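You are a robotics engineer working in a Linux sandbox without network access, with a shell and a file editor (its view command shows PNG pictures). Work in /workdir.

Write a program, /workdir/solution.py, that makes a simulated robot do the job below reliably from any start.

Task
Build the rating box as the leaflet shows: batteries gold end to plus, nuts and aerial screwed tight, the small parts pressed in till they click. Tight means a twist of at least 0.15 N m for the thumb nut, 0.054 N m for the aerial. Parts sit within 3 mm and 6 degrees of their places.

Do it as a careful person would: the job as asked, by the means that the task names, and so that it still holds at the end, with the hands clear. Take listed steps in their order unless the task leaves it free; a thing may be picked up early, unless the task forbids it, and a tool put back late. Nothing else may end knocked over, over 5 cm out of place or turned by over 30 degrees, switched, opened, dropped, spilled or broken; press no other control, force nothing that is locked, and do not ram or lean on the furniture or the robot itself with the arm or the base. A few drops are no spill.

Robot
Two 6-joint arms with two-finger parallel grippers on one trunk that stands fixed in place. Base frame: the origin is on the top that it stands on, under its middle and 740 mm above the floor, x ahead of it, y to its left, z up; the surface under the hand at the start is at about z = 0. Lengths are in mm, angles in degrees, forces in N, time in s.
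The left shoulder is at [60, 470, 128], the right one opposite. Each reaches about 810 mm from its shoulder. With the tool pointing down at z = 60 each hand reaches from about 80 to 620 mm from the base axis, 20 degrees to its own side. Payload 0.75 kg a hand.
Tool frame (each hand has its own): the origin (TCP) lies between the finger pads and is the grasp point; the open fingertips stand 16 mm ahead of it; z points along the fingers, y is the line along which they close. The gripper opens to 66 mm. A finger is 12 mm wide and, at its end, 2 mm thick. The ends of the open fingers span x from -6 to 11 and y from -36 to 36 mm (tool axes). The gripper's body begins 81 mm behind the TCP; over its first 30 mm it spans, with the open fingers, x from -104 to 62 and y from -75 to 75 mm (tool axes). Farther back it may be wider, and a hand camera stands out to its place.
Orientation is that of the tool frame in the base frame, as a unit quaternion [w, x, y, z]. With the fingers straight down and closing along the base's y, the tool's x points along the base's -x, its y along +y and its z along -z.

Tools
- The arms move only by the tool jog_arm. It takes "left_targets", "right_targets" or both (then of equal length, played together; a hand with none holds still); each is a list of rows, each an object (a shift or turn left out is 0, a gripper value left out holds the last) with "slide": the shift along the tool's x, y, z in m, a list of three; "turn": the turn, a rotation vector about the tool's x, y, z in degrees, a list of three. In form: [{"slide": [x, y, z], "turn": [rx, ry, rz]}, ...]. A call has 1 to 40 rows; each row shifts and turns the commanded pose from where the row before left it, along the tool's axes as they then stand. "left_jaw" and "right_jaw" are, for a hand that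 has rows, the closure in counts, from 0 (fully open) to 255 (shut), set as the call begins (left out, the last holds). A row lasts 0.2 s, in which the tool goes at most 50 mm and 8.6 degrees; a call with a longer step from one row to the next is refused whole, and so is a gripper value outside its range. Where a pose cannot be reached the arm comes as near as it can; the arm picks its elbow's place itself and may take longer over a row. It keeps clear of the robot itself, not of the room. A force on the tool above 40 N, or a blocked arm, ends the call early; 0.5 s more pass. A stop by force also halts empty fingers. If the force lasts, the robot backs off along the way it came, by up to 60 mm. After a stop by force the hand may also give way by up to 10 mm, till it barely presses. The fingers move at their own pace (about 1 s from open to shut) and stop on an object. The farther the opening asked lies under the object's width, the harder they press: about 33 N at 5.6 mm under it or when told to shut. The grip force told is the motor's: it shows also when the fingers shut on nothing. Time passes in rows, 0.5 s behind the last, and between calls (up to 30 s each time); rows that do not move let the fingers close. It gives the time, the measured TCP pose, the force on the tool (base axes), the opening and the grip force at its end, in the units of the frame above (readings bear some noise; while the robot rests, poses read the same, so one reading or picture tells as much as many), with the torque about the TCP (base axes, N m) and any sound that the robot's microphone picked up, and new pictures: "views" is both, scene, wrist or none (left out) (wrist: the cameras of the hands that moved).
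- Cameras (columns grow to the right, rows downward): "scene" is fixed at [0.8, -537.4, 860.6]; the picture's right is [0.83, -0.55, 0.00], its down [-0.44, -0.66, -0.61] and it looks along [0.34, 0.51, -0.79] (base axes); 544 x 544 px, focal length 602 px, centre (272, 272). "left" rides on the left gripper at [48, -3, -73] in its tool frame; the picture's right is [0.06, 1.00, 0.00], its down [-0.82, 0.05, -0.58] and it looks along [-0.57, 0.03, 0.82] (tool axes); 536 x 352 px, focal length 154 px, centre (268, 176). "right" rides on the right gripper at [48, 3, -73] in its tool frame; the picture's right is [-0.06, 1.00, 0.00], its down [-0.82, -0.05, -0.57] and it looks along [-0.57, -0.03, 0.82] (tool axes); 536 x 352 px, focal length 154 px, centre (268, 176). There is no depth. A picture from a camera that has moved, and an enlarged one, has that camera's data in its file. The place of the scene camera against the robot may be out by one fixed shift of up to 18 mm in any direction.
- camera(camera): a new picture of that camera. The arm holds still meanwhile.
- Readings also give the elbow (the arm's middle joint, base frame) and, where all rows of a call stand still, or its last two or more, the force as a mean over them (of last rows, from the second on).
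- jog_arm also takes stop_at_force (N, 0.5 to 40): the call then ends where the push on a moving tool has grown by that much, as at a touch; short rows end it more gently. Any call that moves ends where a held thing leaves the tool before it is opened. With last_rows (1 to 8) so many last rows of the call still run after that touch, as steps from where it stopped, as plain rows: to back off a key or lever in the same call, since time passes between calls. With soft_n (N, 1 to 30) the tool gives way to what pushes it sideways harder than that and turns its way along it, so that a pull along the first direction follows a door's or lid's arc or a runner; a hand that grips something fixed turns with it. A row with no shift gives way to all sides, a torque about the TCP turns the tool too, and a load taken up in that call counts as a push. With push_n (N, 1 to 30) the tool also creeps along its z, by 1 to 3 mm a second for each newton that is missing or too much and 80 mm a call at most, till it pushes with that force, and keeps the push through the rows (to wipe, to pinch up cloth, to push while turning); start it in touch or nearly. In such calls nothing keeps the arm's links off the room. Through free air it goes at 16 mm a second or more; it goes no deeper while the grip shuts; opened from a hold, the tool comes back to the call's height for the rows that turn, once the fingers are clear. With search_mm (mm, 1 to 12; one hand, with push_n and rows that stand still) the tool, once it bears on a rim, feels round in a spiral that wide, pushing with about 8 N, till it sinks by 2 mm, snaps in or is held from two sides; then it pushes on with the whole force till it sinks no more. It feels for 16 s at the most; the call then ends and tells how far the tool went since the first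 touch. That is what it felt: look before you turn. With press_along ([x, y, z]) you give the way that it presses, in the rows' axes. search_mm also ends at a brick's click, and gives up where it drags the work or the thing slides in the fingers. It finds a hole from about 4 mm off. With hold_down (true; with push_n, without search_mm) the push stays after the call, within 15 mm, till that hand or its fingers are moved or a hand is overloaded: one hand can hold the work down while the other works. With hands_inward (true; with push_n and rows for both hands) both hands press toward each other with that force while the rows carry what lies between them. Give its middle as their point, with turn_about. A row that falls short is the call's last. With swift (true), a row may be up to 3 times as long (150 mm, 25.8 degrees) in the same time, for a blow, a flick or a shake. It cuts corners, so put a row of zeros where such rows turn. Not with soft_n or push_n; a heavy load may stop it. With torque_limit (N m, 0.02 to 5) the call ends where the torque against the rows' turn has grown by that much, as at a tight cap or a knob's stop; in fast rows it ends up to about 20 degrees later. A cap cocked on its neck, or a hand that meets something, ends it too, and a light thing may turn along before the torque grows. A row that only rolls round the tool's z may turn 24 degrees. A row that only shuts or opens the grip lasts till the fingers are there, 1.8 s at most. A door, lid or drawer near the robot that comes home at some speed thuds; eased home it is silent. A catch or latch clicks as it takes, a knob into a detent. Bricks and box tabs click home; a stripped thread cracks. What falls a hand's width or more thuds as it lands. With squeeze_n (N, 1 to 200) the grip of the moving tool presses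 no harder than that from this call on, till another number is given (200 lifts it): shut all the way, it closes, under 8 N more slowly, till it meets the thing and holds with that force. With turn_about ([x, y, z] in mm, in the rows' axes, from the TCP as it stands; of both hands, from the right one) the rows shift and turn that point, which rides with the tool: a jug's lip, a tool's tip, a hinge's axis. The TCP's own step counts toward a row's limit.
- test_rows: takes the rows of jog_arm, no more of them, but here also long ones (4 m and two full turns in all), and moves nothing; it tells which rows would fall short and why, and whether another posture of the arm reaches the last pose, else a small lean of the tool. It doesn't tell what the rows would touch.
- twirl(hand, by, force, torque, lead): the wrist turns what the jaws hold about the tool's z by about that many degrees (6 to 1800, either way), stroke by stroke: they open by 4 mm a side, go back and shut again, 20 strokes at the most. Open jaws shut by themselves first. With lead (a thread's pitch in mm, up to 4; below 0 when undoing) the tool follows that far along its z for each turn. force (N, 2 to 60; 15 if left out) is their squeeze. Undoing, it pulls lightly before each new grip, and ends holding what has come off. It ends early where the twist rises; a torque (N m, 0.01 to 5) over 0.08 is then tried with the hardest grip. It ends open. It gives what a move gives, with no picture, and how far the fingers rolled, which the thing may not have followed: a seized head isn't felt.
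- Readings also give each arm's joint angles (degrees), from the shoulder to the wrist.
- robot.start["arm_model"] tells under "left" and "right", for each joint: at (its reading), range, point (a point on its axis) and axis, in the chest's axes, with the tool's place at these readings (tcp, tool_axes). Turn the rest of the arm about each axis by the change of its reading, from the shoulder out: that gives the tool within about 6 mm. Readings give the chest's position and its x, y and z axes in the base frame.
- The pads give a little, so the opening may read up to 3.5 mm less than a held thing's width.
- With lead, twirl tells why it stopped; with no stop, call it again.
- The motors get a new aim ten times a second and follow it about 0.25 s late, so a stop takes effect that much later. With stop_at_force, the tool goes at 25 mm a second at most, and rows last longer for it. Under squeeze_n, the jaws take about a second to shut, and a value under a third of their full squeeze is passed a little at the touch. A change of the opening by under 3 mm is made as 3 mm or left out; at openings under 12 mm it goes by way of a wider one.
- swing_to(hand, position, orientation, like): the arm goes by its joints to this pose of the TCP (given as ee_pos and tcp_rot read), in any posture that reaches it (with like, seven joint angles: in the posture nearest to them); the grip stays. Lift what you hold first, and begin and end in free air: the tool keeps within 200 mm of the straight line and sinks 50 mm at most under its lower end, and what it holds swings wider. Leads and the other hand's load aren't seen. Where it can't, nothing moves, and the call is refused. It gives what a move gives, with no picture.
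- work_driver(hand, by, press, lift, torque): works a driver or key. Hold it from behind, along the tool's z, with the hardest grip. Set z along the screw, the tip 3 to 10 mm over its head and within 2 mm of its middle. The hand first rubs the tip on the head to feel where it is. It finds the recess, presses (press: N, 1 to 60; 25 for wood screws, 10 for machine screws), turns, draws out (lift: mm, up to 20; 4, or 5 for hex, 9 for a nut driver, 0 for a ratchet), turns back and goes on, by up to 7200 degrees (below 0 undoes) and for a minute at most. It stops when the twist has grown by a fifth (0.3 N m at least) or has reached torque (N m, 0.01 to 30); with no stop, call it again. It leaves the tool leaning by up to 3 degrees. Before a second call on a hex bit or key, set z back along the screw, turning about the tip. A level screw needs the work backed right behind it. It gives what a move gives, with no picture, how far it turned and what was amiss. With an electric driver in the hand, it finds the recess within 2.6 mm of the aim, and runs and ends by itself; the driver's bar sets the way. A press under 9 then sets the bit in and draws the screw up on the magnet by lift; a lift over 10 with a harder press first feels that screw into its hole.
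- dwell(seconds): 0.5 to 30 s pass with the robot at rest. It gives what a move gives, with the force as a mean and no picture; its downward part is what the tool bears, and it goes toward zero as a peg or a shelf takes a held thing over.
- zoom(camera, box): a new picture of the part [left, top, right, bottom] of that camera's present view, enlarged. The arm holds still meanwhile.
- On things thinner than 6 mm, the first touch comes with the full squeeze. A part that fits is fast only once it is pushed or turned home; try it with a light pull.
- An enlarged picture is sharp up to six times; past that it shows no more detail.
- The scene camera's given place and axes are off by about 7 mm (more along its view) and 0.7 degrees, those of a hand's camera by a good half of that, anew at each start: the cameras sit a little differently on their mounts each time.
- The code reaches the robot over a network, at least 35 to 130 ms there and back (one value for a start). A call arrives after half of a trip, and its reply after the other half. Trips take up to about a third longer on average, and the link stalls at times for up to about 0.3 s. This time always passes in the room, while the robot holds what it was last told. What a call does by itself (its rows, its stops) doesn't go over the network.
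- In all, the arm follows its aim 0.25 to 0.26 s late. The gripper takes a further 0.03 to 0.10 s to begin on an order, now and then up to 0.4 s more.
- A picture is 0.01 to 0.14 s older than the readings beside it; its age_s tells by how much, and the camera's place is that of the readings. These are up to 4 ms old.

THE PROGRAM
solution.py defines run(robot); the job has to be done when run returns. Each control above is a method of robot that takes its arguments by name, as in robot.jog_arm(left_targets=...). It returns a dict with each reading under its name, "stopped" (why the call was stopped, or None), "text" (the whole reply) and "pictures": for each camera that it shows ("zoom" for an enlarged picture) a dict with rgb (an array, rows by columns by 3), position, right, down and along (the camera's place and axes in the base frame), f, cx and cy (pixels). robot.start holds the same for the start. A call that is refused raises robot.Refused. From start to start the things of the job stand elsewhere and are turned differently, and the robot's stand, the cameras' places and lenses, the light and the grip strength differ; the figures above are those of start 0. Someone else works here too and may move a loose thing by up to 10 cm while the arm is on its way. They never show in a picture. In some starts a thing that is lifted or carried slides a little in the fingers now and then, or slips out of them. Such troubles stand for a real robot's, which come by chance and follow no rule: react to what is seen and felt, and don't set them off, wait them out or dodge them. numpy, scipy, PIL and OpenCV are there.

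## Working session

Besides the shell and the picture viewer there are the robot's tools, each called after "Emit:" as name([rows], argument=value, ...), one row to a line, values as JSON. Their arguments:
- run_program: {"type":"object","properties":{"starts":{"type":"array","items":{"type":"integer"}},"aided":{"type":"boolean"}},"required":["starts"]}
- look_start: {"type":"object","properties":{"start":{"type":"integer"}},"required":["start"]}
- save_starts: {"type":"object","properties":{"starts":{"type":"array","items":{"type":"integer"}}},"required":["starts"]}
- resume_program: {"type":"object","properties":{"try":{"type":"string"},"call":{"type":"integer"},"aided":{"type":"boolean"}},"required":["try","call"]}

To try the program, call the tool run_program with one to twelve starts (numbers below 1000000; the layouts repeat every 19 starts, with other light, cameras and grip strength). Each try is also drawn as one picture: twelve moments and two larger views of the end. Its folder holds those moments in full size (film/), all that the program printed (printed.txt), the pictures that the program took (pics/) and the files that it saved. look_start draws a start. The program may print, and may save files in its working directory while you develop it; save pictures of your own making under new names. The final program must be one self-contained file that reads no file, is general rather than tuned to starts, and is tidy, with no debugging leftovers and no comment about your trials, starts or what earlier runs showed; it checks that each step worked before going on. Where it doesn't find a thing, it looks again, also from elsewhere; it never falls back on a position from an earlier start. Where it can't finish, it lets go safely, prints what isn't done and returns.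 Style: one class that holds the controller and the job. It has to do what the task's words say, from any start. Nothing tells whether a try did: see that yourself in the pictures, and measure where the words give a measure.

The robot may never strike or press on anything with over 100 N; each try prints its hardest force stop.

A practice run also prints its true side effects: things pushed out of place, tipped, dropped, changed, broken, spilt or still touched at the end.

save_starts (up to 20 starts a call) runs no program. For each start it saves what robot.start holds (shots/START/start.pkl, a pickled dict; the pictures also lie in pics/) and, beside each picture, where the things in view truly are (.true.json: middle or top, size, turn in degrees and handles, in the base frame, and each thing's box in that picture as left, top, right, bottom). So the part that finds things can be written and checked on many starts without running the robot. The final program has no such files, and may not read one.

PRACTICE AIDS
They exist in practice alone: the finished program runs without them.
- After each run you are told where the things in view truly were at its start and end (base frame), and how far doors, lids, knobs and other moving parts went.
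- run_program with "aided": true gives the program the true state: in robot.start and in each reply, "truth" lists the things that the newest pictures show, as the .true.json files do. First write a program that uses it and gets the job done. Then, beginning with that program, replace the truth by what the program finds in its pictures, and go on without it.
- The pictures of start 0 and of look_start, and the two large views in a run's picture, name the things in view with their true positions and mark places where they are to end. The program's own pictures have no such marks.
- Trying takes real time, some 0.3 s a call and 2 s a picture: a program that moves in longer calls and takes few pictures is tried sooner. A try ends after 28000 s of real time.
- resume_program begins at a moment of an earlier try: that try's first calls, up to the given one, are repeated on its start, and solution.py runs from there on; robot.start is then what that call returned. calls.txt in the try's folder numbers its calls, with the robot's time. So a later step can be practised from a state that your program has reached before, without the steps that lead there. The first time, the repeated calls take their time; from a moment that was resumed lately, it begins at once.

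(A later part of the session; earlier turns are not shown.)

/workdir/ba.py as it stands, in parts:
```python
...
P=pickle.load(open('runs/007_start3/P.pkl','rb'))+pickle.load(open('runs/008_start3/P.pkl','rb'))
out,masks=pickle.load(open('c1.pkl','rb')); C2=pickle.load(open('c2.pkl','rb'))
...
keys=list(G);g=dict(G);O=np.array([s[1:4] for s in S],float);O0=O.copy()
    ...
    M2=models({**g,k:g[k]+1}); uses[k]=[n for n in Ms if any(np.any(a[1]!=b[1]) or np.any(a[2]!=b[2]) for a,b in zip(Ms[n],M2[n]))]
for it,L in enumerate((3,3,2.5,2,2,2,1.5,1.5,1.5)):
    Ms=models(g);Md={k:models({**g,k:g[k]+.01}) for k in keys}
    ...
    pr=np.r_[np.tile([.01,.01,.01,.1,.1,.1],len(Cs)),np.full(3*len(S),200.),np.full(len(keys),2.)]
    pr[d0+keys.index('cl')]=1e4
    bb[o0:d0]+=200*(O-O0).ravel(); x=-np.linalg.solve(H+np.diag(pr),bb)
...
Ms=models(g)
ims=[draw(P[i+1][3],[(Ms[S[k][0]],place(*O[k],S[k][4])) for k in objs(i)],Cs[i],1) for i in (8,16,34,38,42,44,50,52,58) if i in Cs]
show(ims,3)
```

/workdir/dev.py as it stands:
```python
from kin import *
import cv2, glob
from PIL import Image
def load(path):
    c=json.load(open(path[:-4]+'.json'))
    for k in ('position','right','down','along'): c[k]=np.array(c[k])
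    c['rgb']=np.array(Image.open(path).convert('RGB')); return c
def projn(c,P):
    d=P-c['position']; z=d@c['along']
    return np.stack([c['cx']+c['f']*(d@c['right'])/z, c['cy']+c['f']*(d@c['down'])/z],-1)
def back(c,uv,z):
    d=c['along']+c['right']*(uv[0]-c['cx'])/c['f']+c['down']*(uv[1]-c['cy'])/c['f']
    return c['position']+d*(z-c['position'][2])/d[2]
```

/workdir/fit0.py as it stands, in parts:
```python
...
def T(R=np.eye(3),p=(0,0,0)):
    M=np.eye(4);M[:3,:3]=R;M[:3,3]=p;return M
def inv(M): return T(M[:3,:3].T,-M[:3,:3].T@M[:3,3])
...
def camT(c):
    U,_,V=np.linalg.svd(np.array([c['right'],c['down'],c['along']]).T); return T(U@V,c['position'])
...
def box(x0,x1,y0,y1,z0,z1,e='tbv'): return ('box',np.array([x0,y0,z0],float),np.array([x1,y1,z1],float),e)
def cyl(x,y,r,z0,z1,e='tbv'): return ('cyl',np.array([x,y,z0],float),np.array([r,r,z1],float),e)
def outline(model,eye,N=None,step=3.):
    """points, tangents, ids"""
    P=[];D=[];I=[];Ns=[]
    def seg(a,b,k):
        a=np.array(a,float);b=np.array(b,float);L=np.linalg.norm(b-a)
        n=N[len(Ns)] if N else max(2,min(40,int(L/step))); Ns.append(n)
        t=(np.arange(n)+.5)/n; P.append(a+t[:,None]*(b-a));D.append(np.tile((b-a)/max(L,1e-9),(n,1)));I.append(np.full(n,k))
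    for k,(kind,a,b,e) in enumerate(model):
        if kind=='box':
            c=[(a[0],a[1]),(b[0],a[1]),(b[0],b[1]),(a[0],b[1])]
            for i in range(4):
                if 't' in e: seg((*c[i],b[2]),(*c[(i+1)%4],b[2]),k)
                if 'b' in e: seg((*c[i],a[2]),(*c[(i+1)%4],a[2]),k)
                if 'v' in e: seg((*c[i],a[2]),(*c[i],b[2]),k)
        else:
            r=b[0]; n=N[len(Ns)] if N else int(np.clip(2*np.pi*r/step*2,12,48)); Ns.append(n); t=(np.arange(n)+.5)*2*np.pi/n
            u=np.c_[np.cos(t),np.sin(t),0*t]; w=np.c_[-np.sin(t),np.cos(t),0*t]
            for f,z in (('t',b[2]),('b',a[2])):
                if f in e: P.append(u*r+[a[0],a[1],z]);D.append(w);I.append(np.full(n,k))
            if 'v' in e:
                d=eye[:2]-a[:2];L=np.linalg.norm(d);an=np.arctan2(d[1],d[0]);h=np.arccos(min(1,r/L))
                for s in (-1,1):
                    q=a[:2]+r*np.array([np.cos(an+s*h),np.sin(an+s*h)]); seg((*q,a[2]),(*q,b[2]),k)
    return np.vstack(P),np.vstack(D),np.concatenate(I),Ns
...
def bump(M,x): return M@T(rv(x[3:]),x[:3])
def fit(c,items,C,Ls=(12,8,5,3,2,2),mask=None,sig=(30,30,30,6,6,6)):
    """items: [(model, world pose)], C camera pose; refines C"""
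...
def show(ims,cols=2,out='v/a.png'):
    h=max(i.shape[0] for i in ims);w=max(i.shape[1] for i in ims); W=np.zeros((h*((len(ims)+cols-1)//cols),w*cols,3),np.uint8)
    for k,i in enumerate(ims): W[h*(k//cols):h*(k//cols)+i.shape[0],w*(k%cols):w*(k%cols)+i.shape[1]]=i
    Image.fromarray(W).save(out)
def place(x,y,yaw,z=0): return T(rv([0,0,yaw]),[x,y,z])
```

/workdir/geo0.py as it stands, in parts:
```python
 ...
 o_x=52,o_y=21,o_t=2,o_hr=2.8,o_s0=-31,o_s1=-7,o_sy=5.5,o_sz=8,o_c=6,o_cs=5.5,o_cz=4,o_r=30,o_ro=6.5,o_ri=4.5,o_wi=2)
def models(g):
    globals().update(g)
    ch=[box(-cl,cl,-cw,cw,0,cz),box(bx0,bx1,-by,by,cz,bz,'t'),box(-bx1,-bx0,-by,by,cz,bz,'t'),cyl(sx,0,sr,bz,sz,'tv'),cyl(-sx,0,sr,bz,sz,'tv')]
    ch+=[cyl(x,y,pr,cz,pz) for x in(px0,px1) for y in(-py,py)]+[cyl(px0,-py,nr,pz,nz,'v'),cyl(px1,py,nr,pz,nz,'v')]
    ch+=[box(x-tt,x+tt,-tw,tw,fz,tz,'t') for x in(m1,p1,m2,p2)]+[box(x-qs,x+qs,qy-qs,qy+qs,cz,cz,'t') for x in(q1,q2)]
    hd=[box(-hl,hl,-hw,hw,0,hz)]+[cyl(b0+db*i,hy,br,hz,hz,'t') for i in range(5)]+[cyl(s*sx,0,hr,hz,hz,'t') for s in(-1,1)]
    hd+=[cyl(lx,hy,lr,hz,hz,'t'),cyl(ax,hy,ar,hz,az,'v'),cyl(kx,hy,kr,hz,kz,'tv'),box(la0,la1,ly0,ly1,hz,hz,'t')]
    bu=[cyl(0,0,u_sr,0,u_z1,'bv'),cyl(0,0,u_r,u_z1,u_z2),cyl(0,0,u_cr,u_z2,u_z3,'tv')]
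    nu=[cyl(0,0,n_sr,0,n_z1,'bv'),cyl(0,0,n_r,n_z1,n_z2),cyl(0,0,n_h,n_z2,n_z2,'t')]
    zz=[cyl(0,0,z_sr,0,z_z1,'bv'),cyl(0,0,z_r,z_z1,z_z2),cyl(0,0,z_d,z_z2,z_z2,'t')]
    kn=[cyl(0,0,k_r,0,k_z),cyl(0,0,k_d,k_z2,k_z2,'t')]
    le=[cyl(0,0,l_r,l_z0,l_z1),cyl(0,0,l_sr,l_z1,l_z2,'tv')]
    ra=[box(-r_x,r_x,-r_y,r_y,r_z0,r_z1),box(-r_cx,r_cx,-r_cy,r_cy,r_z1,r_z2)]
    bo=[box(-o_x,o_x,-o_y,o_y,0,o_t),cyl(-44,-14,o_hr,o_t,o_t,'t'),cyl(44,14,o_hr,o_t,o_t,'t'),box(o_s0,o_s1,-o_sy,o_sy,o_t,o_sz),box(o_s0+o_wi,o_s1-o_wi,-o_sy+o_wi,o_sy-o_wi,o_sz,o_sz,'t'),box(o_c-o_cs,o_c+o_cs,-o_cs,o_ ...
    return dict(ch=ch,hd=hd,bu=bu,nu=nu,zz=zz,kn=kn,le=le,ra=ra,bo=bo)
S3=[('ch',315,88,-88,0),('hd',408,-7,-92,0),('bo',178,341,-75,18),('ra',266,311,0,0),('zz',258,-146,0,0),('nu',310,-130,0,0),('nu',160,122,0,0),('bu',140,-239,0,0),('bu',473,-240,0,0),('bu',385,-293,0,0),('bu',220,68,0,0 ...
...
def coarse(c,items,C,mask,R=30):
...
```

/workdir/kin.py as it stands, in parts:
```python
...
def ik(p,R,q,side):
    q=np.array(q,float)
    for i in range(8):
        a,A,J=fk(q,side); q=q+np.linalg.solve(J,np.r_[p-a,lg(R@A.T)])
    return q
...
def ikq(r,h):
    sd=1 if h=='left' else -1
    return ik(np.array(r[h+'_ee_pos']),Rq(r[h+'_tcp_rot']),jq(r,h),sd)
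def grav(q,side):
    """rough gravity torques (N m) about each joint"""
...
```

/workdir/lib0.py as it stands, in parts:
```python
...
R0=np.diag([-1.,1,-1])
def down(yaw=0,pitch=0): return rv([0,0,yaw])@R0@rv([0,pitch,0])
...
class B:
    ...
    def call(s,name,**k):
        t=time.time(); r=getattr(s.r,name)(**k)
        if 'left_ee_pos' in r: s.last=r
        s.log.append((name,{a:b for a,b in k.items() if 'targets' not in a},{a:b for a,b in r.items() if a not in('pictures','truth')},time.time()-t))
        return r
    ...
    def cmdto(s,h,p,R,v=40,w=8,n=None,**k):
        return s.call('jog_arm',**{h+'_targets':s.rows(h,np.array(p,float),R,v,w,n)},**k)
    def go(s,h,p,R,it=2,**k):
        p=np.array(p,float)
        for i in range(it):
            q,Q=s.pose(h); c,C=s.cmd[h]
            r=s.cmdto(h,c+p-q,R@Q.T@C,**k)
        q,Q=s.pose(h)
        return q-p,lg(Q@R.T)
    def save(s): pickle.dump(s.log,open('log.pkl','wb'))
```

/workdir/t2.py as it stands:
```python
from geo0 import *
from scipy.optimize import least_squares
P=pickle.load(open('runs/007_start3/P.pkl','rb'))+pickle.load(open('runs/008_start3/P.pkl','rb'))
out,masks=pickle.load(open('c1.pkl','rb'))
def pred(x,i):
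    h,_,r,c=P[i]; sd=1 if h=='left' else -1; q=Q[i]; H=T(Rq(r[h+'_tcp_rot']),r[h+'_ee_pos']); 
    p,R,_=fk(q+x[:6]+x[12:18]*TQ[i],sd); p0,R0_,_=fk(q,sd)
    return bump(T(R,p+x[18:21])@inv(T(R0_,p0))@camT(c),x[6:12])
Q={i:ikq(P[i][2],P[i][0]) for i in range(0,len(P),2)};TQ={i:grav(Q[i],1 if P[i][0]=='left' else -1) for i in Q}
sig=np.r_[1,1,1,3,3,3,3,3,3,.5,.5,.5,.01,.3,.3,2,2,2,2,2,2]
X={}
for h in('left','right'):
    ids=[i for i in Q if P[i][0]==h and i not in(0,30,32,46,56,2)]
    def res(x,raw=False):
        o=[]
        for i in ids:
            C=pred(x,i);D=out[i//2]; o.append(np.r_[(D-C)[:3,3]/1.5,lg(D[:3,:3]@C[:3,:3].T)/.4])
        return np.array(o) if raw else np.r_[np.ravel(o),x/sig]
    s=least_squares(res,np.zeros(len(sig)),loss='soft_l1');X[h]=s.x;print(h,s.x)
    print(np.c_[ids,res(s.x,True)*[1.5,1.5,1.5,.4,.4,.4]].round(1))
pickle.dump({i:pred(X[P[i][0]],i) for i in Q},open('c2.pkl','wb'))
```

View /workdir/v/a.png

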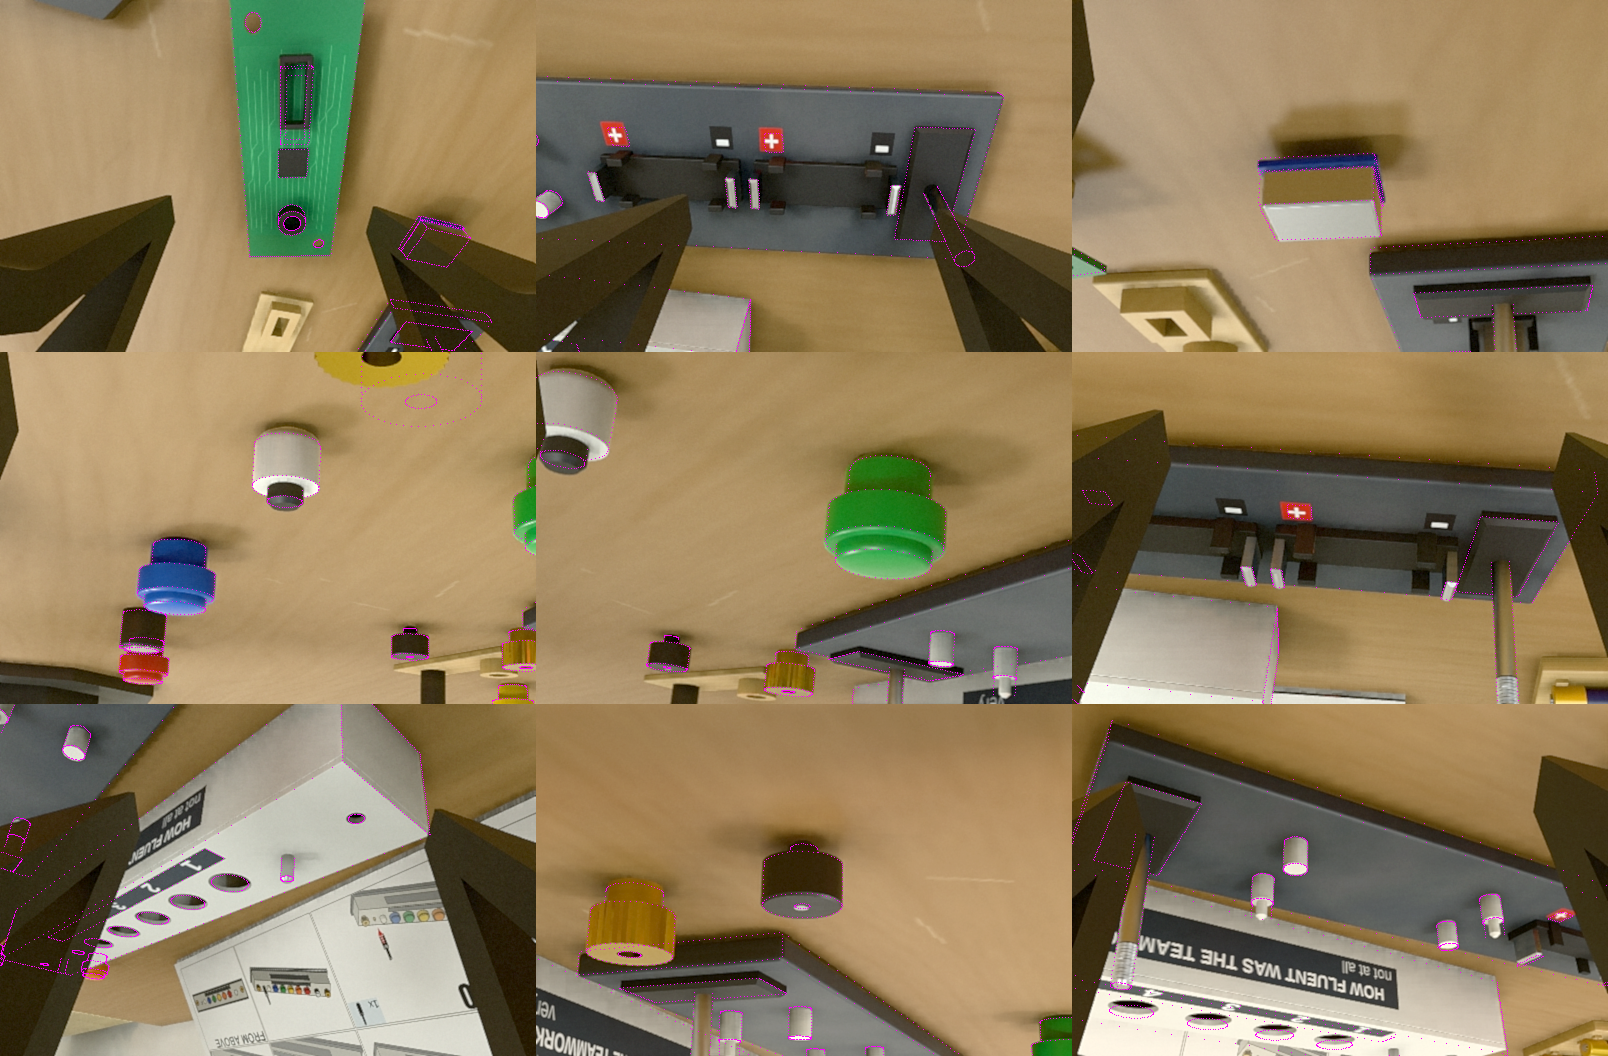

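```bash
cd /workdir; python3 - <<'EOF'
import re
s=open('geo0.py').read()
s=s.replace("def models(g):","""G.update({'cz': 8, 'cw': 36, 'bx0': 141, 'bx1': 164, 'by': 24.6, 'bz': 12.0, 'sx': 152, 'sr': 2.9, 'sz': 64.2, 'pz': 19.4, 'nr': 2, 'nz': 25.0, 'm1': -135.4, 'p1': -80.7, 'm2': -71.4, 'p2': -16.6, 'tw': 6.2, 'tt': 1.5, 'tz': 25, 'qy': -16, 'qs': 4.3,  'hz': 44, 'hr': 3.4, 'b0': -74, 'br': 10.3, 'lr': 4.6, 'kx': -113.3, 'kr': 2.9, 'kz': 54.5, 'la0': -91.5, 'la1': 83.5, 'ly0': -24.0, 'ly1': -13.4, 'u_sr': 9.5, 'u_z1': 11, 'u_r': 13.4, 'u_z2': 19, 'u_cr': 10.5, 'u_z3': 23.3, 'n_sr': 7.4, 'n_z1': 7.0, 'n_r': 10.8, 'n_z2': 18, 'n_h': 3, 'z_sr': 3.2, 'z_z1': 5.5, 'z_r': 8.9, 'z_z2': 15, 'z_d': 1.7, 'k_r': 10.4, 'k_z': 17.3, 'k_d': 8.1, 'k_z2': 18.2, 'l_r': 8., 'l_z0': 3, 'l_z1': 14, 'l_sr': 4.2, 'l_z2': 18.5, 'r_x': 13, 'r_y': 11, 'r_z0': 6, 'r_z1': 8, 'r_cx': 12.3, 'r_cy': 10.0, 'r_z2': 16, 'o_x': 52, 'o_y': 21, 'o_t': 2, 'o_hr': 2.6, 'o_s0': -27, 'o_s1': -5, 'o_sy': 5.4, 'o_sz': 8, 'o_c': 8, 'o_cs': 5.5, 'o_cz': 3.5, 'o_r': 28, 'o_ro': 6.2, 'o_ri': 3.8, 'o_wi': 1.9,'ht':2.5})
def models(g):""")
s=s.replace("box(-cl,cl,-cw,cw,0,cz)","box(-cl,cl,-cw,cw,0,cz,'tv')").replace("hd=[box(-hl,hl,-hw,hw,0,hz)]+[cyl(b0+db*i,hy,br,hz,hz,'t')","hd=[box(-hl,hl,-hw,hw,0,hz,'tv')]+[cyl(b0+db*i,hy,br,hz,hz,'n')").replace("cyl(s*sx,0,hr,hz,hz,'t')","cyl(s*sx,0,hr,hz,hz,'n')").replace("cyl(lx,hy,lr,hz,hz,'t')","cyl(lx,hy,lr,hz,hz,'n')")
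s=s.replace("'bv')","'v')").replace("cyl(0,0,k_r,0,k_z)","cyl(0,0,k_r,0,k_z,'tv')")
open('geo0.py','w').write(s)
s=open('fit0.py').read()
s=s.replace("            if 'v' in e:\n                d=eye","            if 'n' in e:\n                d=eye[:2]-a[:2];t=np.arctan2(d[1],d[0])+np.linspace(-1.6,1.6,n);P.append(np.c_[np.cos(t),np.sin(t),0*t]*r+[a[0],a[1],b[2]]);D.append(np.c_[-np.sin(t),np.cos(t),0*t]);I.append(np.full(n,k))\n            if 'v' in e:\n                d=eye")
open('fit0.py','w').write(s)
s=open('ba.py').read()
s=s.replace("pr[d0+keys.index('cl')]=1e4","for k in ('cl','r_z2','z_z2','n_z2','o_sz'): pr[d0+keys.index(k)]=1e6")
s=s.replace("(3,3,2.5,2,2,2,1.5,1.5,1.5)","(3,3,3,3,2.5,2,2,2,1.5,1.5,1.5,1.2)").replace("(8,16,34,38,42,44,50,52,58)","(6,8,32,46,28,50)").replace("if i in Cs]\nshow(ims,3)","if i in Cs]\nshow(ims,3)")
open('ba.py','w').write(s)
s=open('t2.py').read()
s=s.replace("def pred","Cs=pickle.load(open('ba.pkl','rb'))[0]\ndef pred").replace("D=out[i//2]","D=Cs[i]").replace("i not in(0,30,32,46,56,2)","i in Cs").replace("/1.5,lg","/1.,lg").replace("/.4])","/.2])").replace("[1.5,1.5,1.5,.4,.4,.4]","[1,1,1,.2,.2,.2]")
open('t2.py','w').write(s)
EOF
python3 ba.py | tail -3; python3 t2.py
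```

```text
11 0.40368804990293805
{'cz': 9.5, 'cl': 172.0, 'cw': 35.7, 'bx0': 141.2, 'bx1': 164.9, 'by': 24.7, 'bz': 12.1, 'sx': 152.2, 'sr': 3.0, 'sz': 63.7, 'px0': 16.0, 'px1': 104.0, 'py': 14.0, 'pr': 4.1, 'pz': 19.9, 'nr': 3.9, 'nz': 25.0, 'm1': -135.5, 'p1': -80.8, 'm2': -71.5, 'p2': -16.7, 'tw': 6.3, 'tt': 1.8, 'tz': 24.7, 'q1': -87.3, 'q2': -23.2, 'qy': -15.5, 'qs': 3.6, 'fz': 10.0, 'fy': 10.0, 'hl': 167.4, 'hw': 28.2, 'hz': 43.0, 'hr': 3.1, 'b0': -74.0, 'db': 35.1, 'br': 9.7, 'hy': 4.2, 'lx': 98.0, 'lr': 4.6, 'ax': 122.1, 'ar': 2.5, 'az': 53.0, 'kx': -113.2, 'kr': 2.8, 'kz': 54.3, 'la0': -91.1, 'la1': 83.2, 'ly0': -24.1, 'ly1': -13.4, 'u_sr': 9.4, 'u_z1': 11.1, 'u_r': 13.1, 'u_z2': 19.3, 'u_cr': 10.5, 'u_z3': 23.5, 'n_sr': 6.9, 'n_z1': 7.3, 'n_r': 10.8, 'n_z2': 18.0, 'n_h': 2.8, 'z_sr': 3.2, 'z_z1': 5.4, 'z_r': 8.7, 'z_z2': 15.0, 'z_d': 1.7, 'k_r': 10.3, 'k_z': 17.6, 'k_d': 8.2, 'k_z2': 18.5, 'l_r': 8.1, 'l_z0': 4.1, 'l_z1': 14.9, 'l_sr': 4.3, 'l_z2': 17.9, 'r_x': 12.5, 'r_y': 10.3, 'r_z0': 4.4, 'r_z1': 8.2, 'r_cx': 12.1, 'r_cy': 10.1, 'r_z2': 16.0, 'o_x': 51.7, 'o_y': 20.9, 'o_t': 2.1, 'o_hr': 2.6, 'o_s0': -28.4, 'o_s1': -4.0, 'o_sy': 5.3, 'o_sz': 8.0, 'o_c': 8.7, 'o_cs': 6.0, 'o_cz': 3.4, 'o_r': 28.1, 'o_ro': 6.2, 'o_ri': 3.8, 'o_wi': 1.9, 'ht': 2.5}
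[[-0.4, -0.2, 0.4], [-0.1, -0.2, -0.2], [0.1, 0.2, 0.2], [0.1, 0.2, 0.0], [0.2, -0.0, 0.0], [0.3, 0.2, 0.0], [-0.0, -0.0, 0.0], [-0.2, -0.1, 0.0], [-0.1, -0.2, 0.0], [0.2, 0.0, 0.0], [0.0, -0.1, 0.0], [0.0, -0.1, 0.0], [0.1, 0.1, 0.0], [-0.1, -0.1, 0.0], [-0.2, 0.3, 0.0]]
left [-0.27  0.18 -0.32  1.76 -2.56 -0.33 -0.66 -0.59 -5.31 -0.42 -0.66 -0.28  0.   -0.04  0.09  0.35 -0.54 -0.02 -7.78  3.23  0.78]
[[ 2.  -0.4  0.9 -1.  -0.  -0.   0. ]
 [ 4.  -1.  -0.  -0.   0.1 -0.1  0.1]
 [ 6.  -0.6  0.1 -0.6 -0.2 -0.  -0. ]
 [ 8.  -1.5 -0.3 -0.6 -0.3 -0.2 -0. ]
 [10.   0.2 -0.9  0.4  0.1 -0.1 -0.1]
 [12.   0.2 -0.3  1.4  0.1  0.1 -0.1]
 [14.   0.2 -0.6 -0.  -0.  -0.  -0.1]
 [16.  -0.  -0.1 -0.1  0.2  0.1  0. ]
 [18.   0.3  0.2 -0.3 -0.1  0.  -0. ]
 [32.  -0.8 -0.2 -0.6 -0.  -0.2 -0. ]
 [34.   2.1  0.1 -1.4  0.1  1.4  0. ]
 [36.   3.8  2.1 -1.2 -0.2  2.2  0.5]
 [38.  -1.  -0.5  1.  -0.1 -0.1 -0.2]
 [40.  -0.7 -1.  -0.3 -0.6 -0.  -0. ]
 [42.   0.3  0.2  1.2  0.   0.2  0. ]
 [44.   0.1  0.1  0.6  0.1  0.1 -0. ]
 [46.   2.3  0.7  2.2 -0.1  1.  -0.1]
 [48.   0.1  0.4  0.6  0.   0.1  0. ]
 [50.  -0.3  0.6  0.1  0.2 -0.   0.1]]
right [-0.03  0.31 -0.15 -0.2  -1.72 -4.12  0.45 -1.2  -2.59 -0.4  -0.11 -0.18 -0.    0.02 -0.06 -0.15  0.48 -0.02 -6.07 -0.58  0.58]
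[[20.  -0.   0.2 -0.4  0.  -0.  -0.1]
 [22.   0.3 -0.3 -1.4  0.1 -0.1 -0. ]
 [24.  -0.4  0.1  1.3 -0.2  0.2 -0.1]
 [26.   0.   0.1 -0.1  0.  -0.   0. ]
 [28.  -0.1 -0.1  0.5  0.1 -0.   0. ]
 [52.   0.7  0.3 -0.1 -0.  -0.  -0. ]
 [54.  -1.  -0.1  0.4 -0.1 -1.6  0.1]
 [56.  -0.  -0.1  0.1  0.2  0.   0. ]
 [58.  -0.5 -0.  -1.3 -0.1 -0.1  0. ]
 [60.   0.4 -0.4  0.8  0.1  0.  -0. ]]
```

View /workdir/v/a.png

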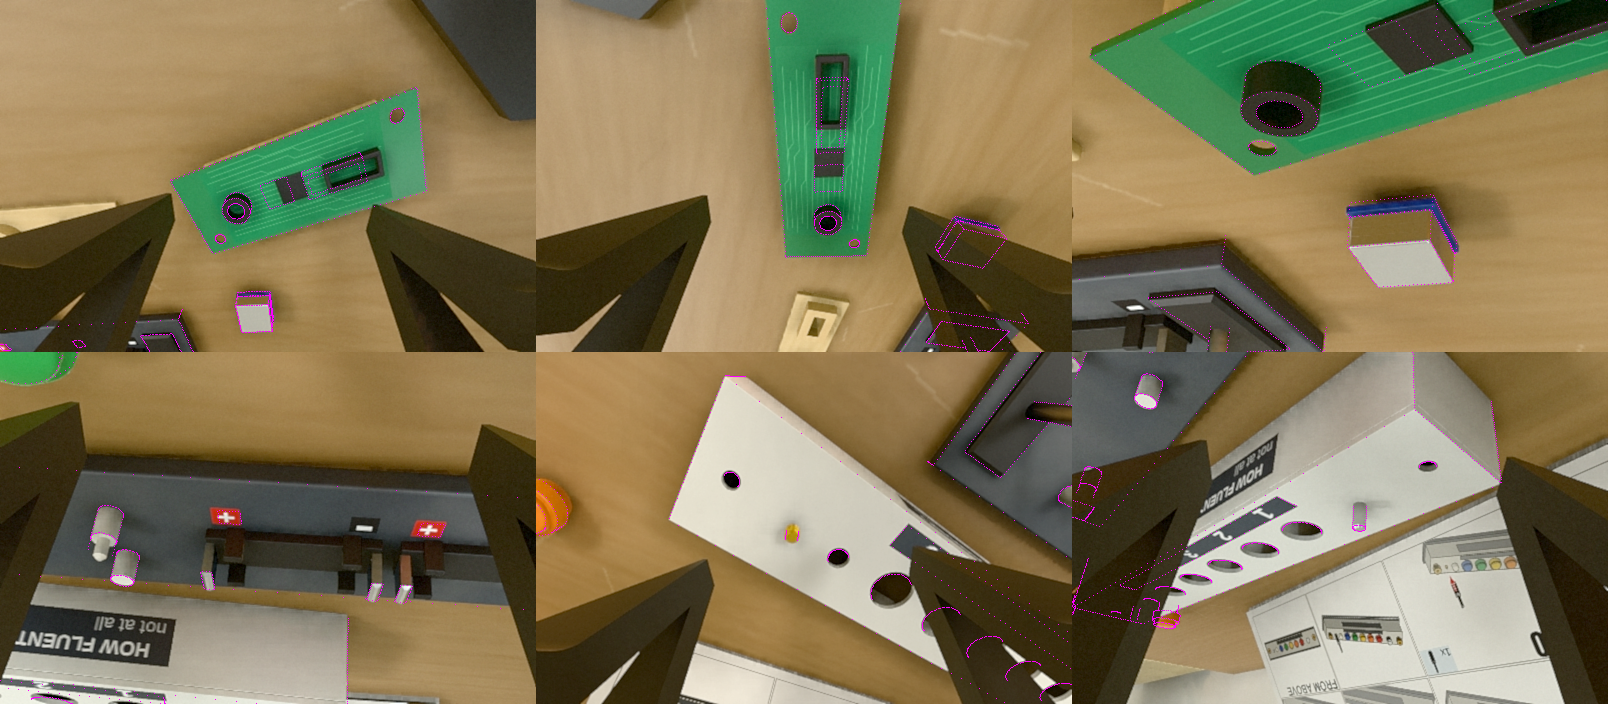

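```bash
cd /workdir
cat > solution.py <<'EOF'
import sys; sys.path.insert(0,'/workdir')
from kin import *
def run(robot):
    b=B(robot)
    for h in b.cmd: b.cmd[h][1]=R0.copy()
    b.cmdto('right',[250,-450,280],down())
    P=[];F=[];D=[]
    def shot(h,L=P,box=None):
        if box is None: r=b.call('camera',camera=h); c=r['pictures'][h]
        else: r=b.call('zoom',camera=h,box=box); c=r['pictures']['zoom']
        L.append((h,'full',dict(b.last,pictures=None,truth=None),c))
    h='right'
    b.cmdto(h,[380,-450,160],down(0,20)); b.cmdto(h,[380,-450,70],down(0,20))
    for j in (0,64,128,160,192,224,255,0):
        b.call('jog_arm',right_targets=[{}]*3,right_jaw=j); print(j,b.last['right_opening'],b.last['right_grip_force'],b.last['time_s'])
        if j in(0,128,192,255) and len(F)<8: shot(h,F); shot(h,F,[179,100,357,217])
    b.cmdto(h,[250,-450,280],down())
    h='left'
    b.cmdto(h,[300,150,200],down())
    for yaw in (0,40,80,110,80,40,0,-40,-80,-110,-140,-170,-200,-140,-80):
        b.cmdto(h,[300,150,200],down(yaw)); shot(h)
    b.cmdto(h,[330,420,60],down(-80),left_jaw=255); b.cmdto(h,[330,420,30],down(-80))
    for z in range(24,-22,-4):
        b.cmdto(h,[330,420,z],down(-80)); r=b.call('dwell',seconds=0.6)
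        q=ikq(r,h);qc=ik(*b.cmd[h],q,1);print(z,r['left_ee_pos'],qc-q,r['left_mean force'],r['left_wrist_torque'],r['stopped']); D.append((qc,q,r['left_mean force'],r['left_wrist_torque']))
        if r['left_mean force'][2]>28: break
    b.cmdto(h,[330,420,60],down(-80)); print(b.go(h,[330,420,40],down(-80),it=0))
    r=b.call('jog_arm',left_targets=[{}]*8,push_n=15); print(r['text'][:700])
    r=b.call('jog_arm',left_targets=[{'slide':[0,0,-.02]}]*2); print(r['text'][:200])
    r=b.call('test_rows',left_targets=[{'slide':[.1,0,0]},{'slide':[0,.15,0]},{'slide':[0,.15,0]},{'slide':[-.9,0,0]}]); print(r)
    pickle.dump((P,F,D),open('P.pkl','wb')); b.save()
EOF
```

```text
(no output)
```

Emit:
run_program(starts=[3])

```text
start 3: the program ran to its end; ended at 65 s after 69 calls; force stops 0; side effects: none; picture: runs/009_start3/film.png
truly, at the start (base frame, mm): rating box chassis middle [315.0, 88.0, 33.0], turned -88.0 degrees; circuit board middle [178.0, 341.0, 22.0], turned -75.0 degrees; rating box hood middle [408.0, -7.0, 28.0], turned -92.0 degrees; battery middle [430.0, 322.0, 15.0], turned -77.0 degrees; battery middle [479.0, 334.0, 15.0], turned -77.0 degrees; radio module middle [266.0, 311.0, 8.0], turned 0.0 degrees; buzzer middle [258.0, -146.0, 8.0], turned -137.0 degrees; thumb nut middle [310.0, -130.0, 9.0], turned 48.0 degrees; thumb nut middle [160.0, 122.0, 9.0], turned 67.0 degrees; red push button middle [140.0, -239.0, 12.0], turned -126.0 degrees; orange push button middle [473.0, -240.0, 12.0], turned 63.0 degrees; yellow push button middle [385.0, -293.0, 12.0], turned 105.0 degrees; green push button middle [220.0, 68.0, 12.0], turned -22.0 degrees; blue push button middle [135.0, -46.0, 12.0], turned 28.0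 degrees; volume knob middle [133.0, -169.0, 9.0], turned -47.0 degrees; lamp lens middle [149.0, 61.0, 10.0], turned 150.0 degrees
truly, at the end (base frame, mm): rating box chassis middle [315.0, 88.0, 33.0], turned -88.0 degrees; circuit board middle [178.0, 341.0, 22.0], turned -75.0 degrees; rating box hood middle [408.0, -7.0, 28.0], turned -92.0 degrees; battery middle [430.0, 322.0, 15.0], turned -77.0 degrees; battery middle [479.0, 334.0, 15.0], turned -77.0 degrees; radio module middle [266.0, 311.0, 8.0], turned 0.0 degrees; buzzer middle [258.0, -146.0, 8.0], turned -137.0 degrees; thumb nut middle [310.0, -130.0, 9.0], turned 48.0 degrees; thumb nut middle [160.0, 122.0, 9.0], turned 67.0 degrees; red push button middle [140.0, -239.0, 12.0], turned -126.0 degrees; orange push button middle [473.0, -240.0, 12.0], turned 63.0 degrees; yellow push button middle [385.0, -293.0, 12.0], turned 105.0 degrees; green push button middle [220.0, 68.0, 12.0], turned -22.0 degrees; blue push button middle [135.0, -46.0, 12.0], turned 28.0 degrees; volume knob middle [133.0, -169.0, 9.0], turned -47.0 degrees; lamp lens middle [149.0, 61.0, 10.0], turned 150.0 degrees
0 66.0 0.0 6.4
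64 49.0 0.0 8.1
128 33.0 0.0 9.5
160 25.0 0.1 11.1
192 16.0 0.0 12.5
224 8.0 0.1 14.1
255 0.0 23.4 15.5
0 66.0 0.0 17.7
24 [330.3, 419.8, 29.0] [-0.11  0.58  0.57  0.15 -1.35 -0.03] [0.51, -0.27, 0.82] [0.0, 0.01, 0.01] None
20 [330.3, 419.8, 25.6] [-0.11  0.69  0.6   0.15 -1.49 -0.03] [0.19, -0.23, 0.77] [-0.01, 0.06, 0.04] None
16 [330.2, 420.2, 21.5] [-0.07  0.66  0.62  0.23 -1.58 -0.05] [0.47, -0.31, 0.81] [-0.03, 0.03, 0.04] None
12 [330.3, 419.8, 17.2] [-0.11  0.66  0.55  0.16 -1.41 -0.04] [0.44, -0.47, 0.72] [0.0, 0.03, -0.01] None
8 [330.3, 420.2, 15.8] [-0.03  1.1   0.68  0.16 -1.99  0.04] [-3.98, 0.24, 15.49] [0.16, 0.13, 0.02] None
4 [330.3, 420.2, 15.7] [-0.06  1.84  0.8   0.22 -2.68 -0.03] [-9.91, 0.89, 31.12] [0.27, 0.26, 0.08] None
(array([-6.1,  1.1, 18. ]), array([ 0.43,  1.58, -0.1 ]))
time_s: 64.0
left_ee_pos: [329.7, 420.1, 18.3]
left_tcp_rot: [-0.002, 0.644, 0.765, 0.0]
left_wrist_force: [0.9, -0.7, 1.2]
left_mean force: [0.33, -0.33, 0.47]
left_wrist_torque: [0.04, 0.04, 0.04]
left_opening: 0.0
left_grip_force: 21.6
left_joint angles: [10.6, 0.2, 0.0, 134.2, -0.3, 45.8, -69.4]
left_elbow: [118.9, 459.1, 428.1]
right_ee_pos: [251.0, -450.6, 284.8]
right_tcp_rot: [-0.005, -0.003, 1.0, 0.0]
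right_wrist_force: [0.3, 0.1, -0.3]
right_mean force: [0.23, -0.02, 0.05]
right_wrist_torque: [-0.02, -0.02, 0.05]
right_opening: 66.0
right_grip_force: 0.1
right_joint angles: [5.8, -29.9, 0.0, 107.0, 0.0, 103.6, 5.5]
right_elbow: [-36.8, -479.9, 418.0]
left joints allow a turn about 
time_s: 65.0
left_ee_pos: [323.9, 421.0, 50.6]
left_tcp_rot: [-0.013, 0.643, 0.766, -0.006]
left_wrist_force: [-0.5, 0.2, -1.4]
left_wrist_torque: [-0.03, 0.01, 0.0]
left_opening: 0.0
left_grip_force:
{'stopped': None, 'text': 'left hand would fall short: row 4 (row 4: the arm is stretched; short by 697.0 mm and 0.0 degrees; no clear posture reaches the last pose from here)', 'left hand would fall short': 'row 4 (row 4: the arm is stretched; short by 697.0 mm and 0.0 degrees; no clear posture reaches the last pose from here)', 'pictures': {}}
```

```bash
cd /workdir; d=$(ls -d runs/* | tail -1); python3 -c "
from fit0 import *
P,F,D=pickle.load(open('$d/P.pkl','rb'))
show([(255*(f[3]['rgb']/255)**.55).astype(np.uint8) for f in F[0::2]+F[1::2]],3)
"
```

```text
(no output)
```

View /workdir/v/a.png

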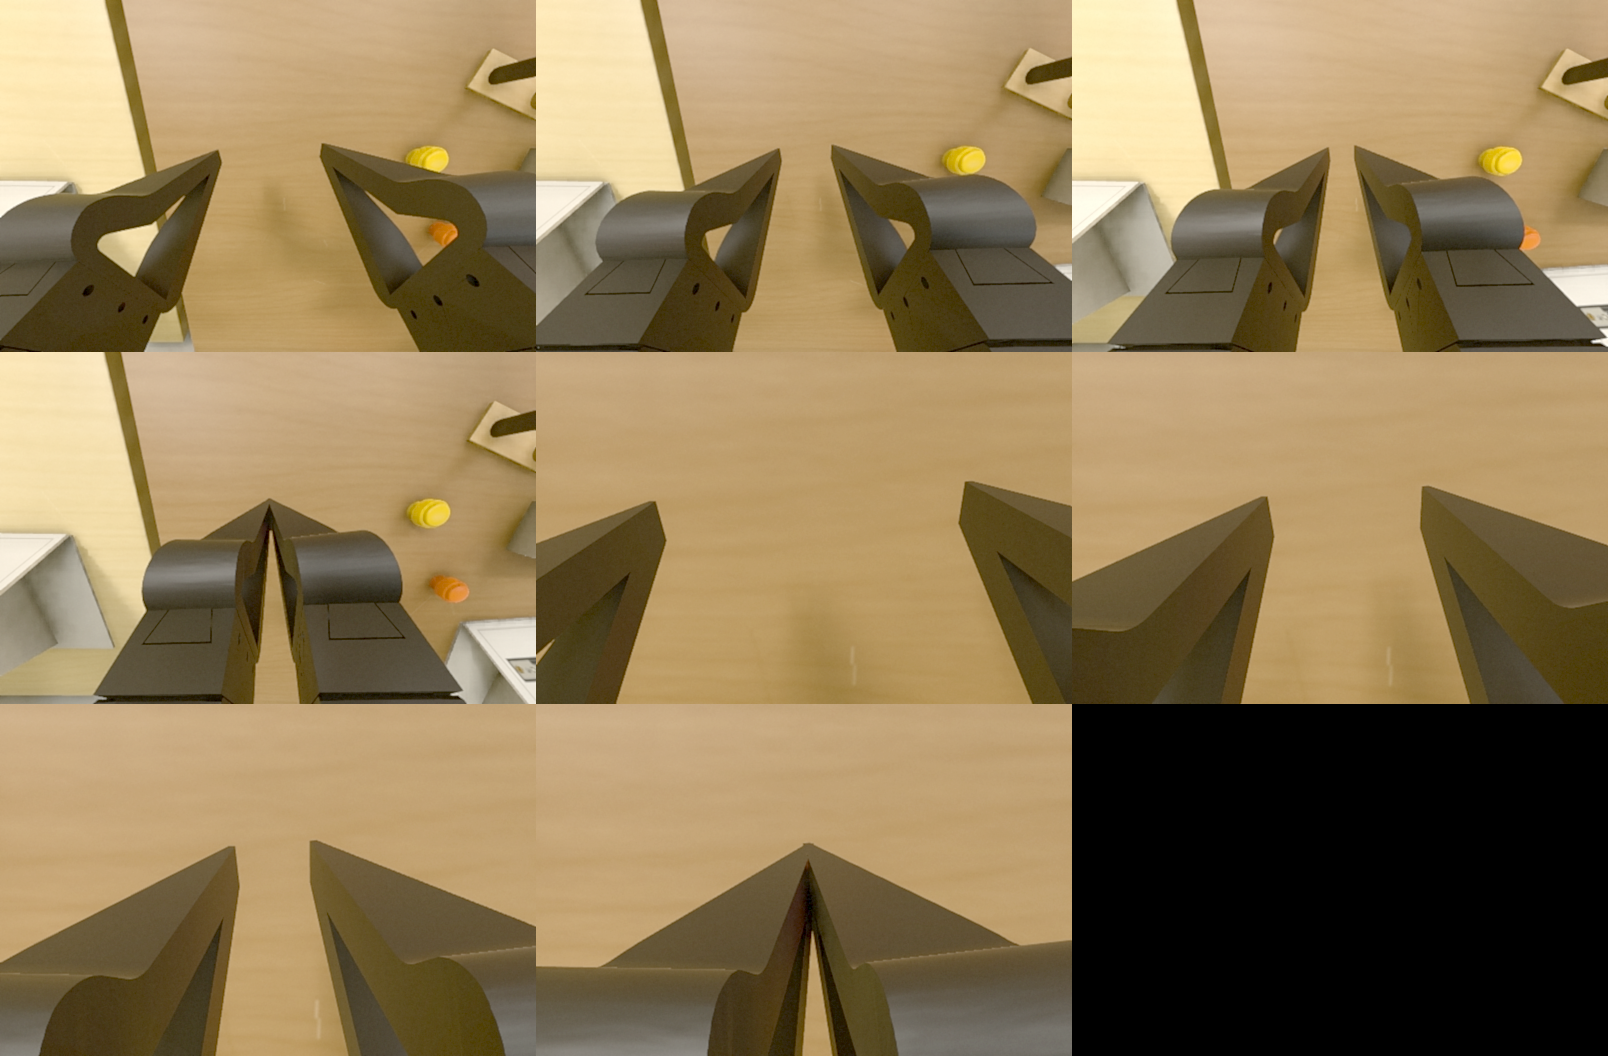

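```bash
cd /workdir; cat > t3.py <<'EOF'
from geo0 import *
from scipy.optimize import least_squares
P=pickle.load(open('runs/007_start3/P.pkl','rb'))+pickle.load(open('runs/008_start3/P.pkl','rb'))
P2,F,D=pickle.load(open('runs/009_start3/P.pkl','rb'))
_,masks=pickle.load(open('c1.pkl','rb'));Cs,g,O=pickle.load(open('ba.pkl','rb'));Ms=models(g)
items=[(Ms[s[0]],place(*o,s[4])) for s,o in zip(S3,O)]
data=[(P[i][0],P[i][2],P[i][3],Cs[i]) for i in Cs]
def pred(x,d):
    h,r,c=d[:3]; sd=1 if h=='left' else -1
    if 'q' not in r: r['q']=ikq(r,h);r['tq']=grav(r['q'],sd)
    q=r['q'];p,R,_=fk(q+x[:6]+x[12:18]*r['tq'],sd); p0,R0_,_=fk(q,sd)
    return bump(T(R,p+x[18:21])@inv(T(R0_,p0))@camT(c),x[6:12])
xl=np.array([-0.27,0.18,-0.32,1.76,-2.56,-0.33,-0.66,-0.59,-5.31,-0.42,-0.66,-0.28,0,-0.04,0.09,0.35,-0.54,-0.02,-7.78,3.23,0.78])
xr=np.array([-0.03,0.31,-0.15,-0.2,-1.72,-4.12,0.45,-1.2,-2.59,-0.4,-0.11,-0.18,0,0.02,-0.06,-0.15,0.48,-0.02,-6.07,-0.58,0.58])
for h,_,r,c in P2:
    C=pred(xl,(h,r,c)); C=coarse(c,items,C,masks[h],10); C,q,n=fit(c,items,C,(4,3,2,2,1.5,1.5),masks[h],sig=(8,8,8,2,2,2)); data.append((h,r,c,C)); 
pickle.dump([(h,r,{k:v for k,v in c.items() if k not in('F',)},C) for h,r,c,C in data],open('kd.pkl','wb'))
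for d in data:
    h,r,c,C=d; sd=1 if h=='left' else -1; x=(xl if sd>0 else xr).copy(); x[12:18]=0
    C0=pred(x,d); p,R,J=fk(r['q'],sd); w=lg(C[:3,:3]@C0[:3,:3].T)
    dq=np.linalg.lstsq(J[3:,3:],w,rcond=None)[0]
    print(h[0],r['q'].round(0),'tq',r['tq'][3:5],'dq456',dq.round(1),(C-C0)[:3,3].round(1))
EOF
python3 t3.py
```

```text
l [ 20.  17.  97.  -0.  65. -60.] tq [-0.1   0.07] dq456 [-0.  0.  0.] [-1.6  1.4 -0.6]
l [ 37.  -7. 134.  -0.  53.  17.] tq [0.03 0.13] dq456 [-0.2  0.1  0.2] [-2.1  0.7 -0.5]
l [ 47. -27. 147.  -0.  59.  37.] tq [0.07 0.1 ] dq456 [ 0.1  0.1 -0.1] [-1.5  1.1 -1.6]
l [ 48. -27. 147.  -0.  59. -32.] tq [-0.06  0.12] dq456 [ 0.  -0.1 -0. ] [-2.3  0.8 -1.6]
l [77. 20. 98.  0. 63. 17.] tq [0.03 0.13] dq456 [-0.1  0.  -0. ] [-0.2  0.3  0.9]
l [ 74.  10. 112.  -0.  58.  14.] tq [0.03 0.12] dq456 [ 0.1  0.1 -0.2] [-0.2  1.   1.6]
l [68. 22. 94. -0. 65.  8.] tq [0.02 0.13] dq456 [ 0.  -0.  -0.1] [-0.3  0.6  0.6]
l [ 48.   7. 110.  -0.  64.  48.] tq [0.09 0.09] dq456 [-0.1  0.3  0.1] [-1.   0.9 -0.1]
l [ 50.  10. 103.  -0.  67. -20.] tq [-0.04  0.12] dq456 [ 0.1 -0.  -0.1] [-0.5  1.3 -0.3]
r [ 58.  13. 108.   0.  59.  18.] tq [0.04 0.13] dq456 [ 0.  -0.1  0.1] [ 0.5  1.  -0.2]
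r [ 76.   2. 124.  -0.  55.  36.] tq [0.06 0.1 ] dq456 [-0.  -0.2  0. ] [ 0.6  0.6 -1. ]
r [ 43.  -3. 118.  -0.  65.  23.] tq [0.05 0.12] dq456 [0.  0.2 0.1] [0.2 0.8 1.9]
r [61. 35. 63. -0. 82. 31.] tq [0.07 0.11] dq456 [-0.  -0.1 -0. ] [ 0.4  0.7 -0.2]
r [45. 28. 75. -0. 77. 15.] tq [0.04 0.13] dq456 [ 0.  -0.1 -0.1] [0.5 0.5 0.6]
l [ 91. -50. 165. -40.  58.  90.] tq [ 0.51 -0.  ] dq456 [ 0.1  0.3 -0.2] [-1.1  1.3 -2.3]
l [  -9.   -6.  139.   32.   62. -129.] tq [-0.37 -0.33] dq456 [-0.9  1.3  1.1] [ 0.5 -0.2 -1.7]
l [ -32.  -37.  151.   25.   83. -130.] tq [-0.41 -0.33] dq456 [-1.1  1.9  1.7] [ 2.3  1.4 -2.5]
l [ 74. -17. 152.  22.  10. -27.] tq [-0.05  0.52] dq456 [ 0.1 -0.2 -0.3] [-1.1  0.5  0.3]
l [ 64. -22. 160.  48.  12. -60.] tq [-0.11  0.3 ] dq456 [ 1.6 -0.2 -1.6] [-1.   0.4 -1.2]
l [ 77.  -9. 146. -48.  13.  61.] tq [0.12 0.28] dq456 [ 1.4 -0.1 -1.2] [-0.2  1.4  0.7]
l [ 74.  -2. 130. -33.  50.  95.] tq [ 0.36 -0.04] dq456 [ 0.4  0.1 -0.3] [-0.6  1.5  0.2]
l [ 77.   8. 117. -31.  53.  95.] tq [ 0.38 -0.04] dq456 [ 1.4 -0.1 -0.9] [1.7 2.1 2.2]
l [ 68. -29. 147. -25.  48.  63.] tq [0.31 0.22] dq456 [ 0.3  0.2 -0.2] [-0.6  1.5 -0.8]
l [ 44.   2. 117.   4.  36.  -9.] tq [-0.04  0.47] dq456 [-0.3 -0.   0.2] [-1.1  1.4 -0.2]
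r [ 43. -17. 156.  59.  17. -80.] tq [-0.17  0.1 ] dq456 [ 0.3 -0.1 -0.3] [1.4 1.2 0.6]
r [ 47. -32. 165.  51.  30. -84.] tq [-0.29  0.06] dq456 [-0.2 -1.4 -0.9] [-0.3  0.8  1.3]
r [  6. -40. 157.  33.  49. -73.] tq [-0.38  0.16] dq456 [ 0.4 -0.1 -0.2] [0.9 0.2 1.2]
r [ 77.  10. 110. -26.  45.  63.] tq [0.3  0.22] dq456 [-0.3  0.1  0.1] [-0.2  0.9 -0.9]
r [ 42.  -3. 123.   6.  35. -13.] tq [-0.06  0.46] dq456 [ 0.2  0.  -0.1] [0.8 0.2 1.4]
l [53.  8. 84. -0. 88. 52.] tq [0.1  0.07] dq456 [ 0.2  0.2 -0. ] [0.2 1.7 0.4]
l [53.  8. 85. -0. 88. 92.] tq [ 0.13 -0.01] dq456 [-0.2  0.1  0. ] [-1.8  0.6 -0.1]
l [ 53.   8.  85.  -0.  88. 133.] tq [ 0.1 -0.1] dq456 [ 0.3  0.4 -0. ] [0.3 0.7 0.4]
l [ 53.   8.  85.  -0.  88. 163.] tq [ 0.04 -0.14] dq456 [ 0.2  0.3 -0.1] [-0.2  0.6  0.5]
l [ 53.   8.  85.  -0.  88. 134.] tq [ 0.1 -0.1] dq456 [0.2 0.2 0.1] [-0.8  1.2  0.6]
l [53.  8. 85. -0. 88. 94.] tq [ 0.13 -0.02] dq456 [-0.1  0.   0.1] [-1.9  0.9  0.2]
l [53.  8. 85. -0. 88. 53.] tq [0.11 0.07] dq456 [0.2 0.2 0. ] [-0.3  1.7  0.3]
l [53.  8. 85.  0. 88. 14.] tq [0.03 0.12] dq456 [ 0.1  0.1 -0. ] [0.3 1.7 0. ]
l [ 53.   8.  85.  -0.  88. -26.] tq [-0.06  0.11] dq456 [ 0.4  0.1 -0.1] [ 1.5  2.2 -0.4]
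l [ 53.   8.  85.  -0.  88. -57.] tq [-0.11  0.06] dq456 [ 0.3 -0.1 -0.1] [ 0.2  1.9 -0.1]
l [ 53.   8.  85.  -0.  88. -87.] tq [-0.13 -0.01] dq456 [ 0.3 -0.3  0. ] [-0.5  2.2 -0.1]
l [  53.    8.   85.   -0.   88. -117.] tq [-0.12 -0.08] dq456 [ 0.4 -0.1 -0.1] [0.1 1.8 0.5]
l [  53.    8.   85.   -0.   88. -146.] tq [-0.07 -0.13] dq456 [ 0.3 -0.3 -0.1] [-1.1  2.4  0.9]
l [ 53.   8.  85.  -0.  88. -87.] tq [-0.13 -0.01] dq456 [ 0.3 -0.3 -0. ] [-0.4  2.1 -0. ]
l [ 53.   8.  85.  -0.  88. -28.] tq [-0.06  0.1 ] dq456 [ 0.3 -0.1 -0.1] [ 0.8  2.1 -0.5]
```

```bash
cd /workdir; python3 -c "
from fit0 import *
show([np.array(Image.open(f'shots/{s}/pics/000_{\"left\" if s%2 else \"right\"}.png'))[:230,68:468] for s in range(19)],4)
"
```

```text
(no output)
```

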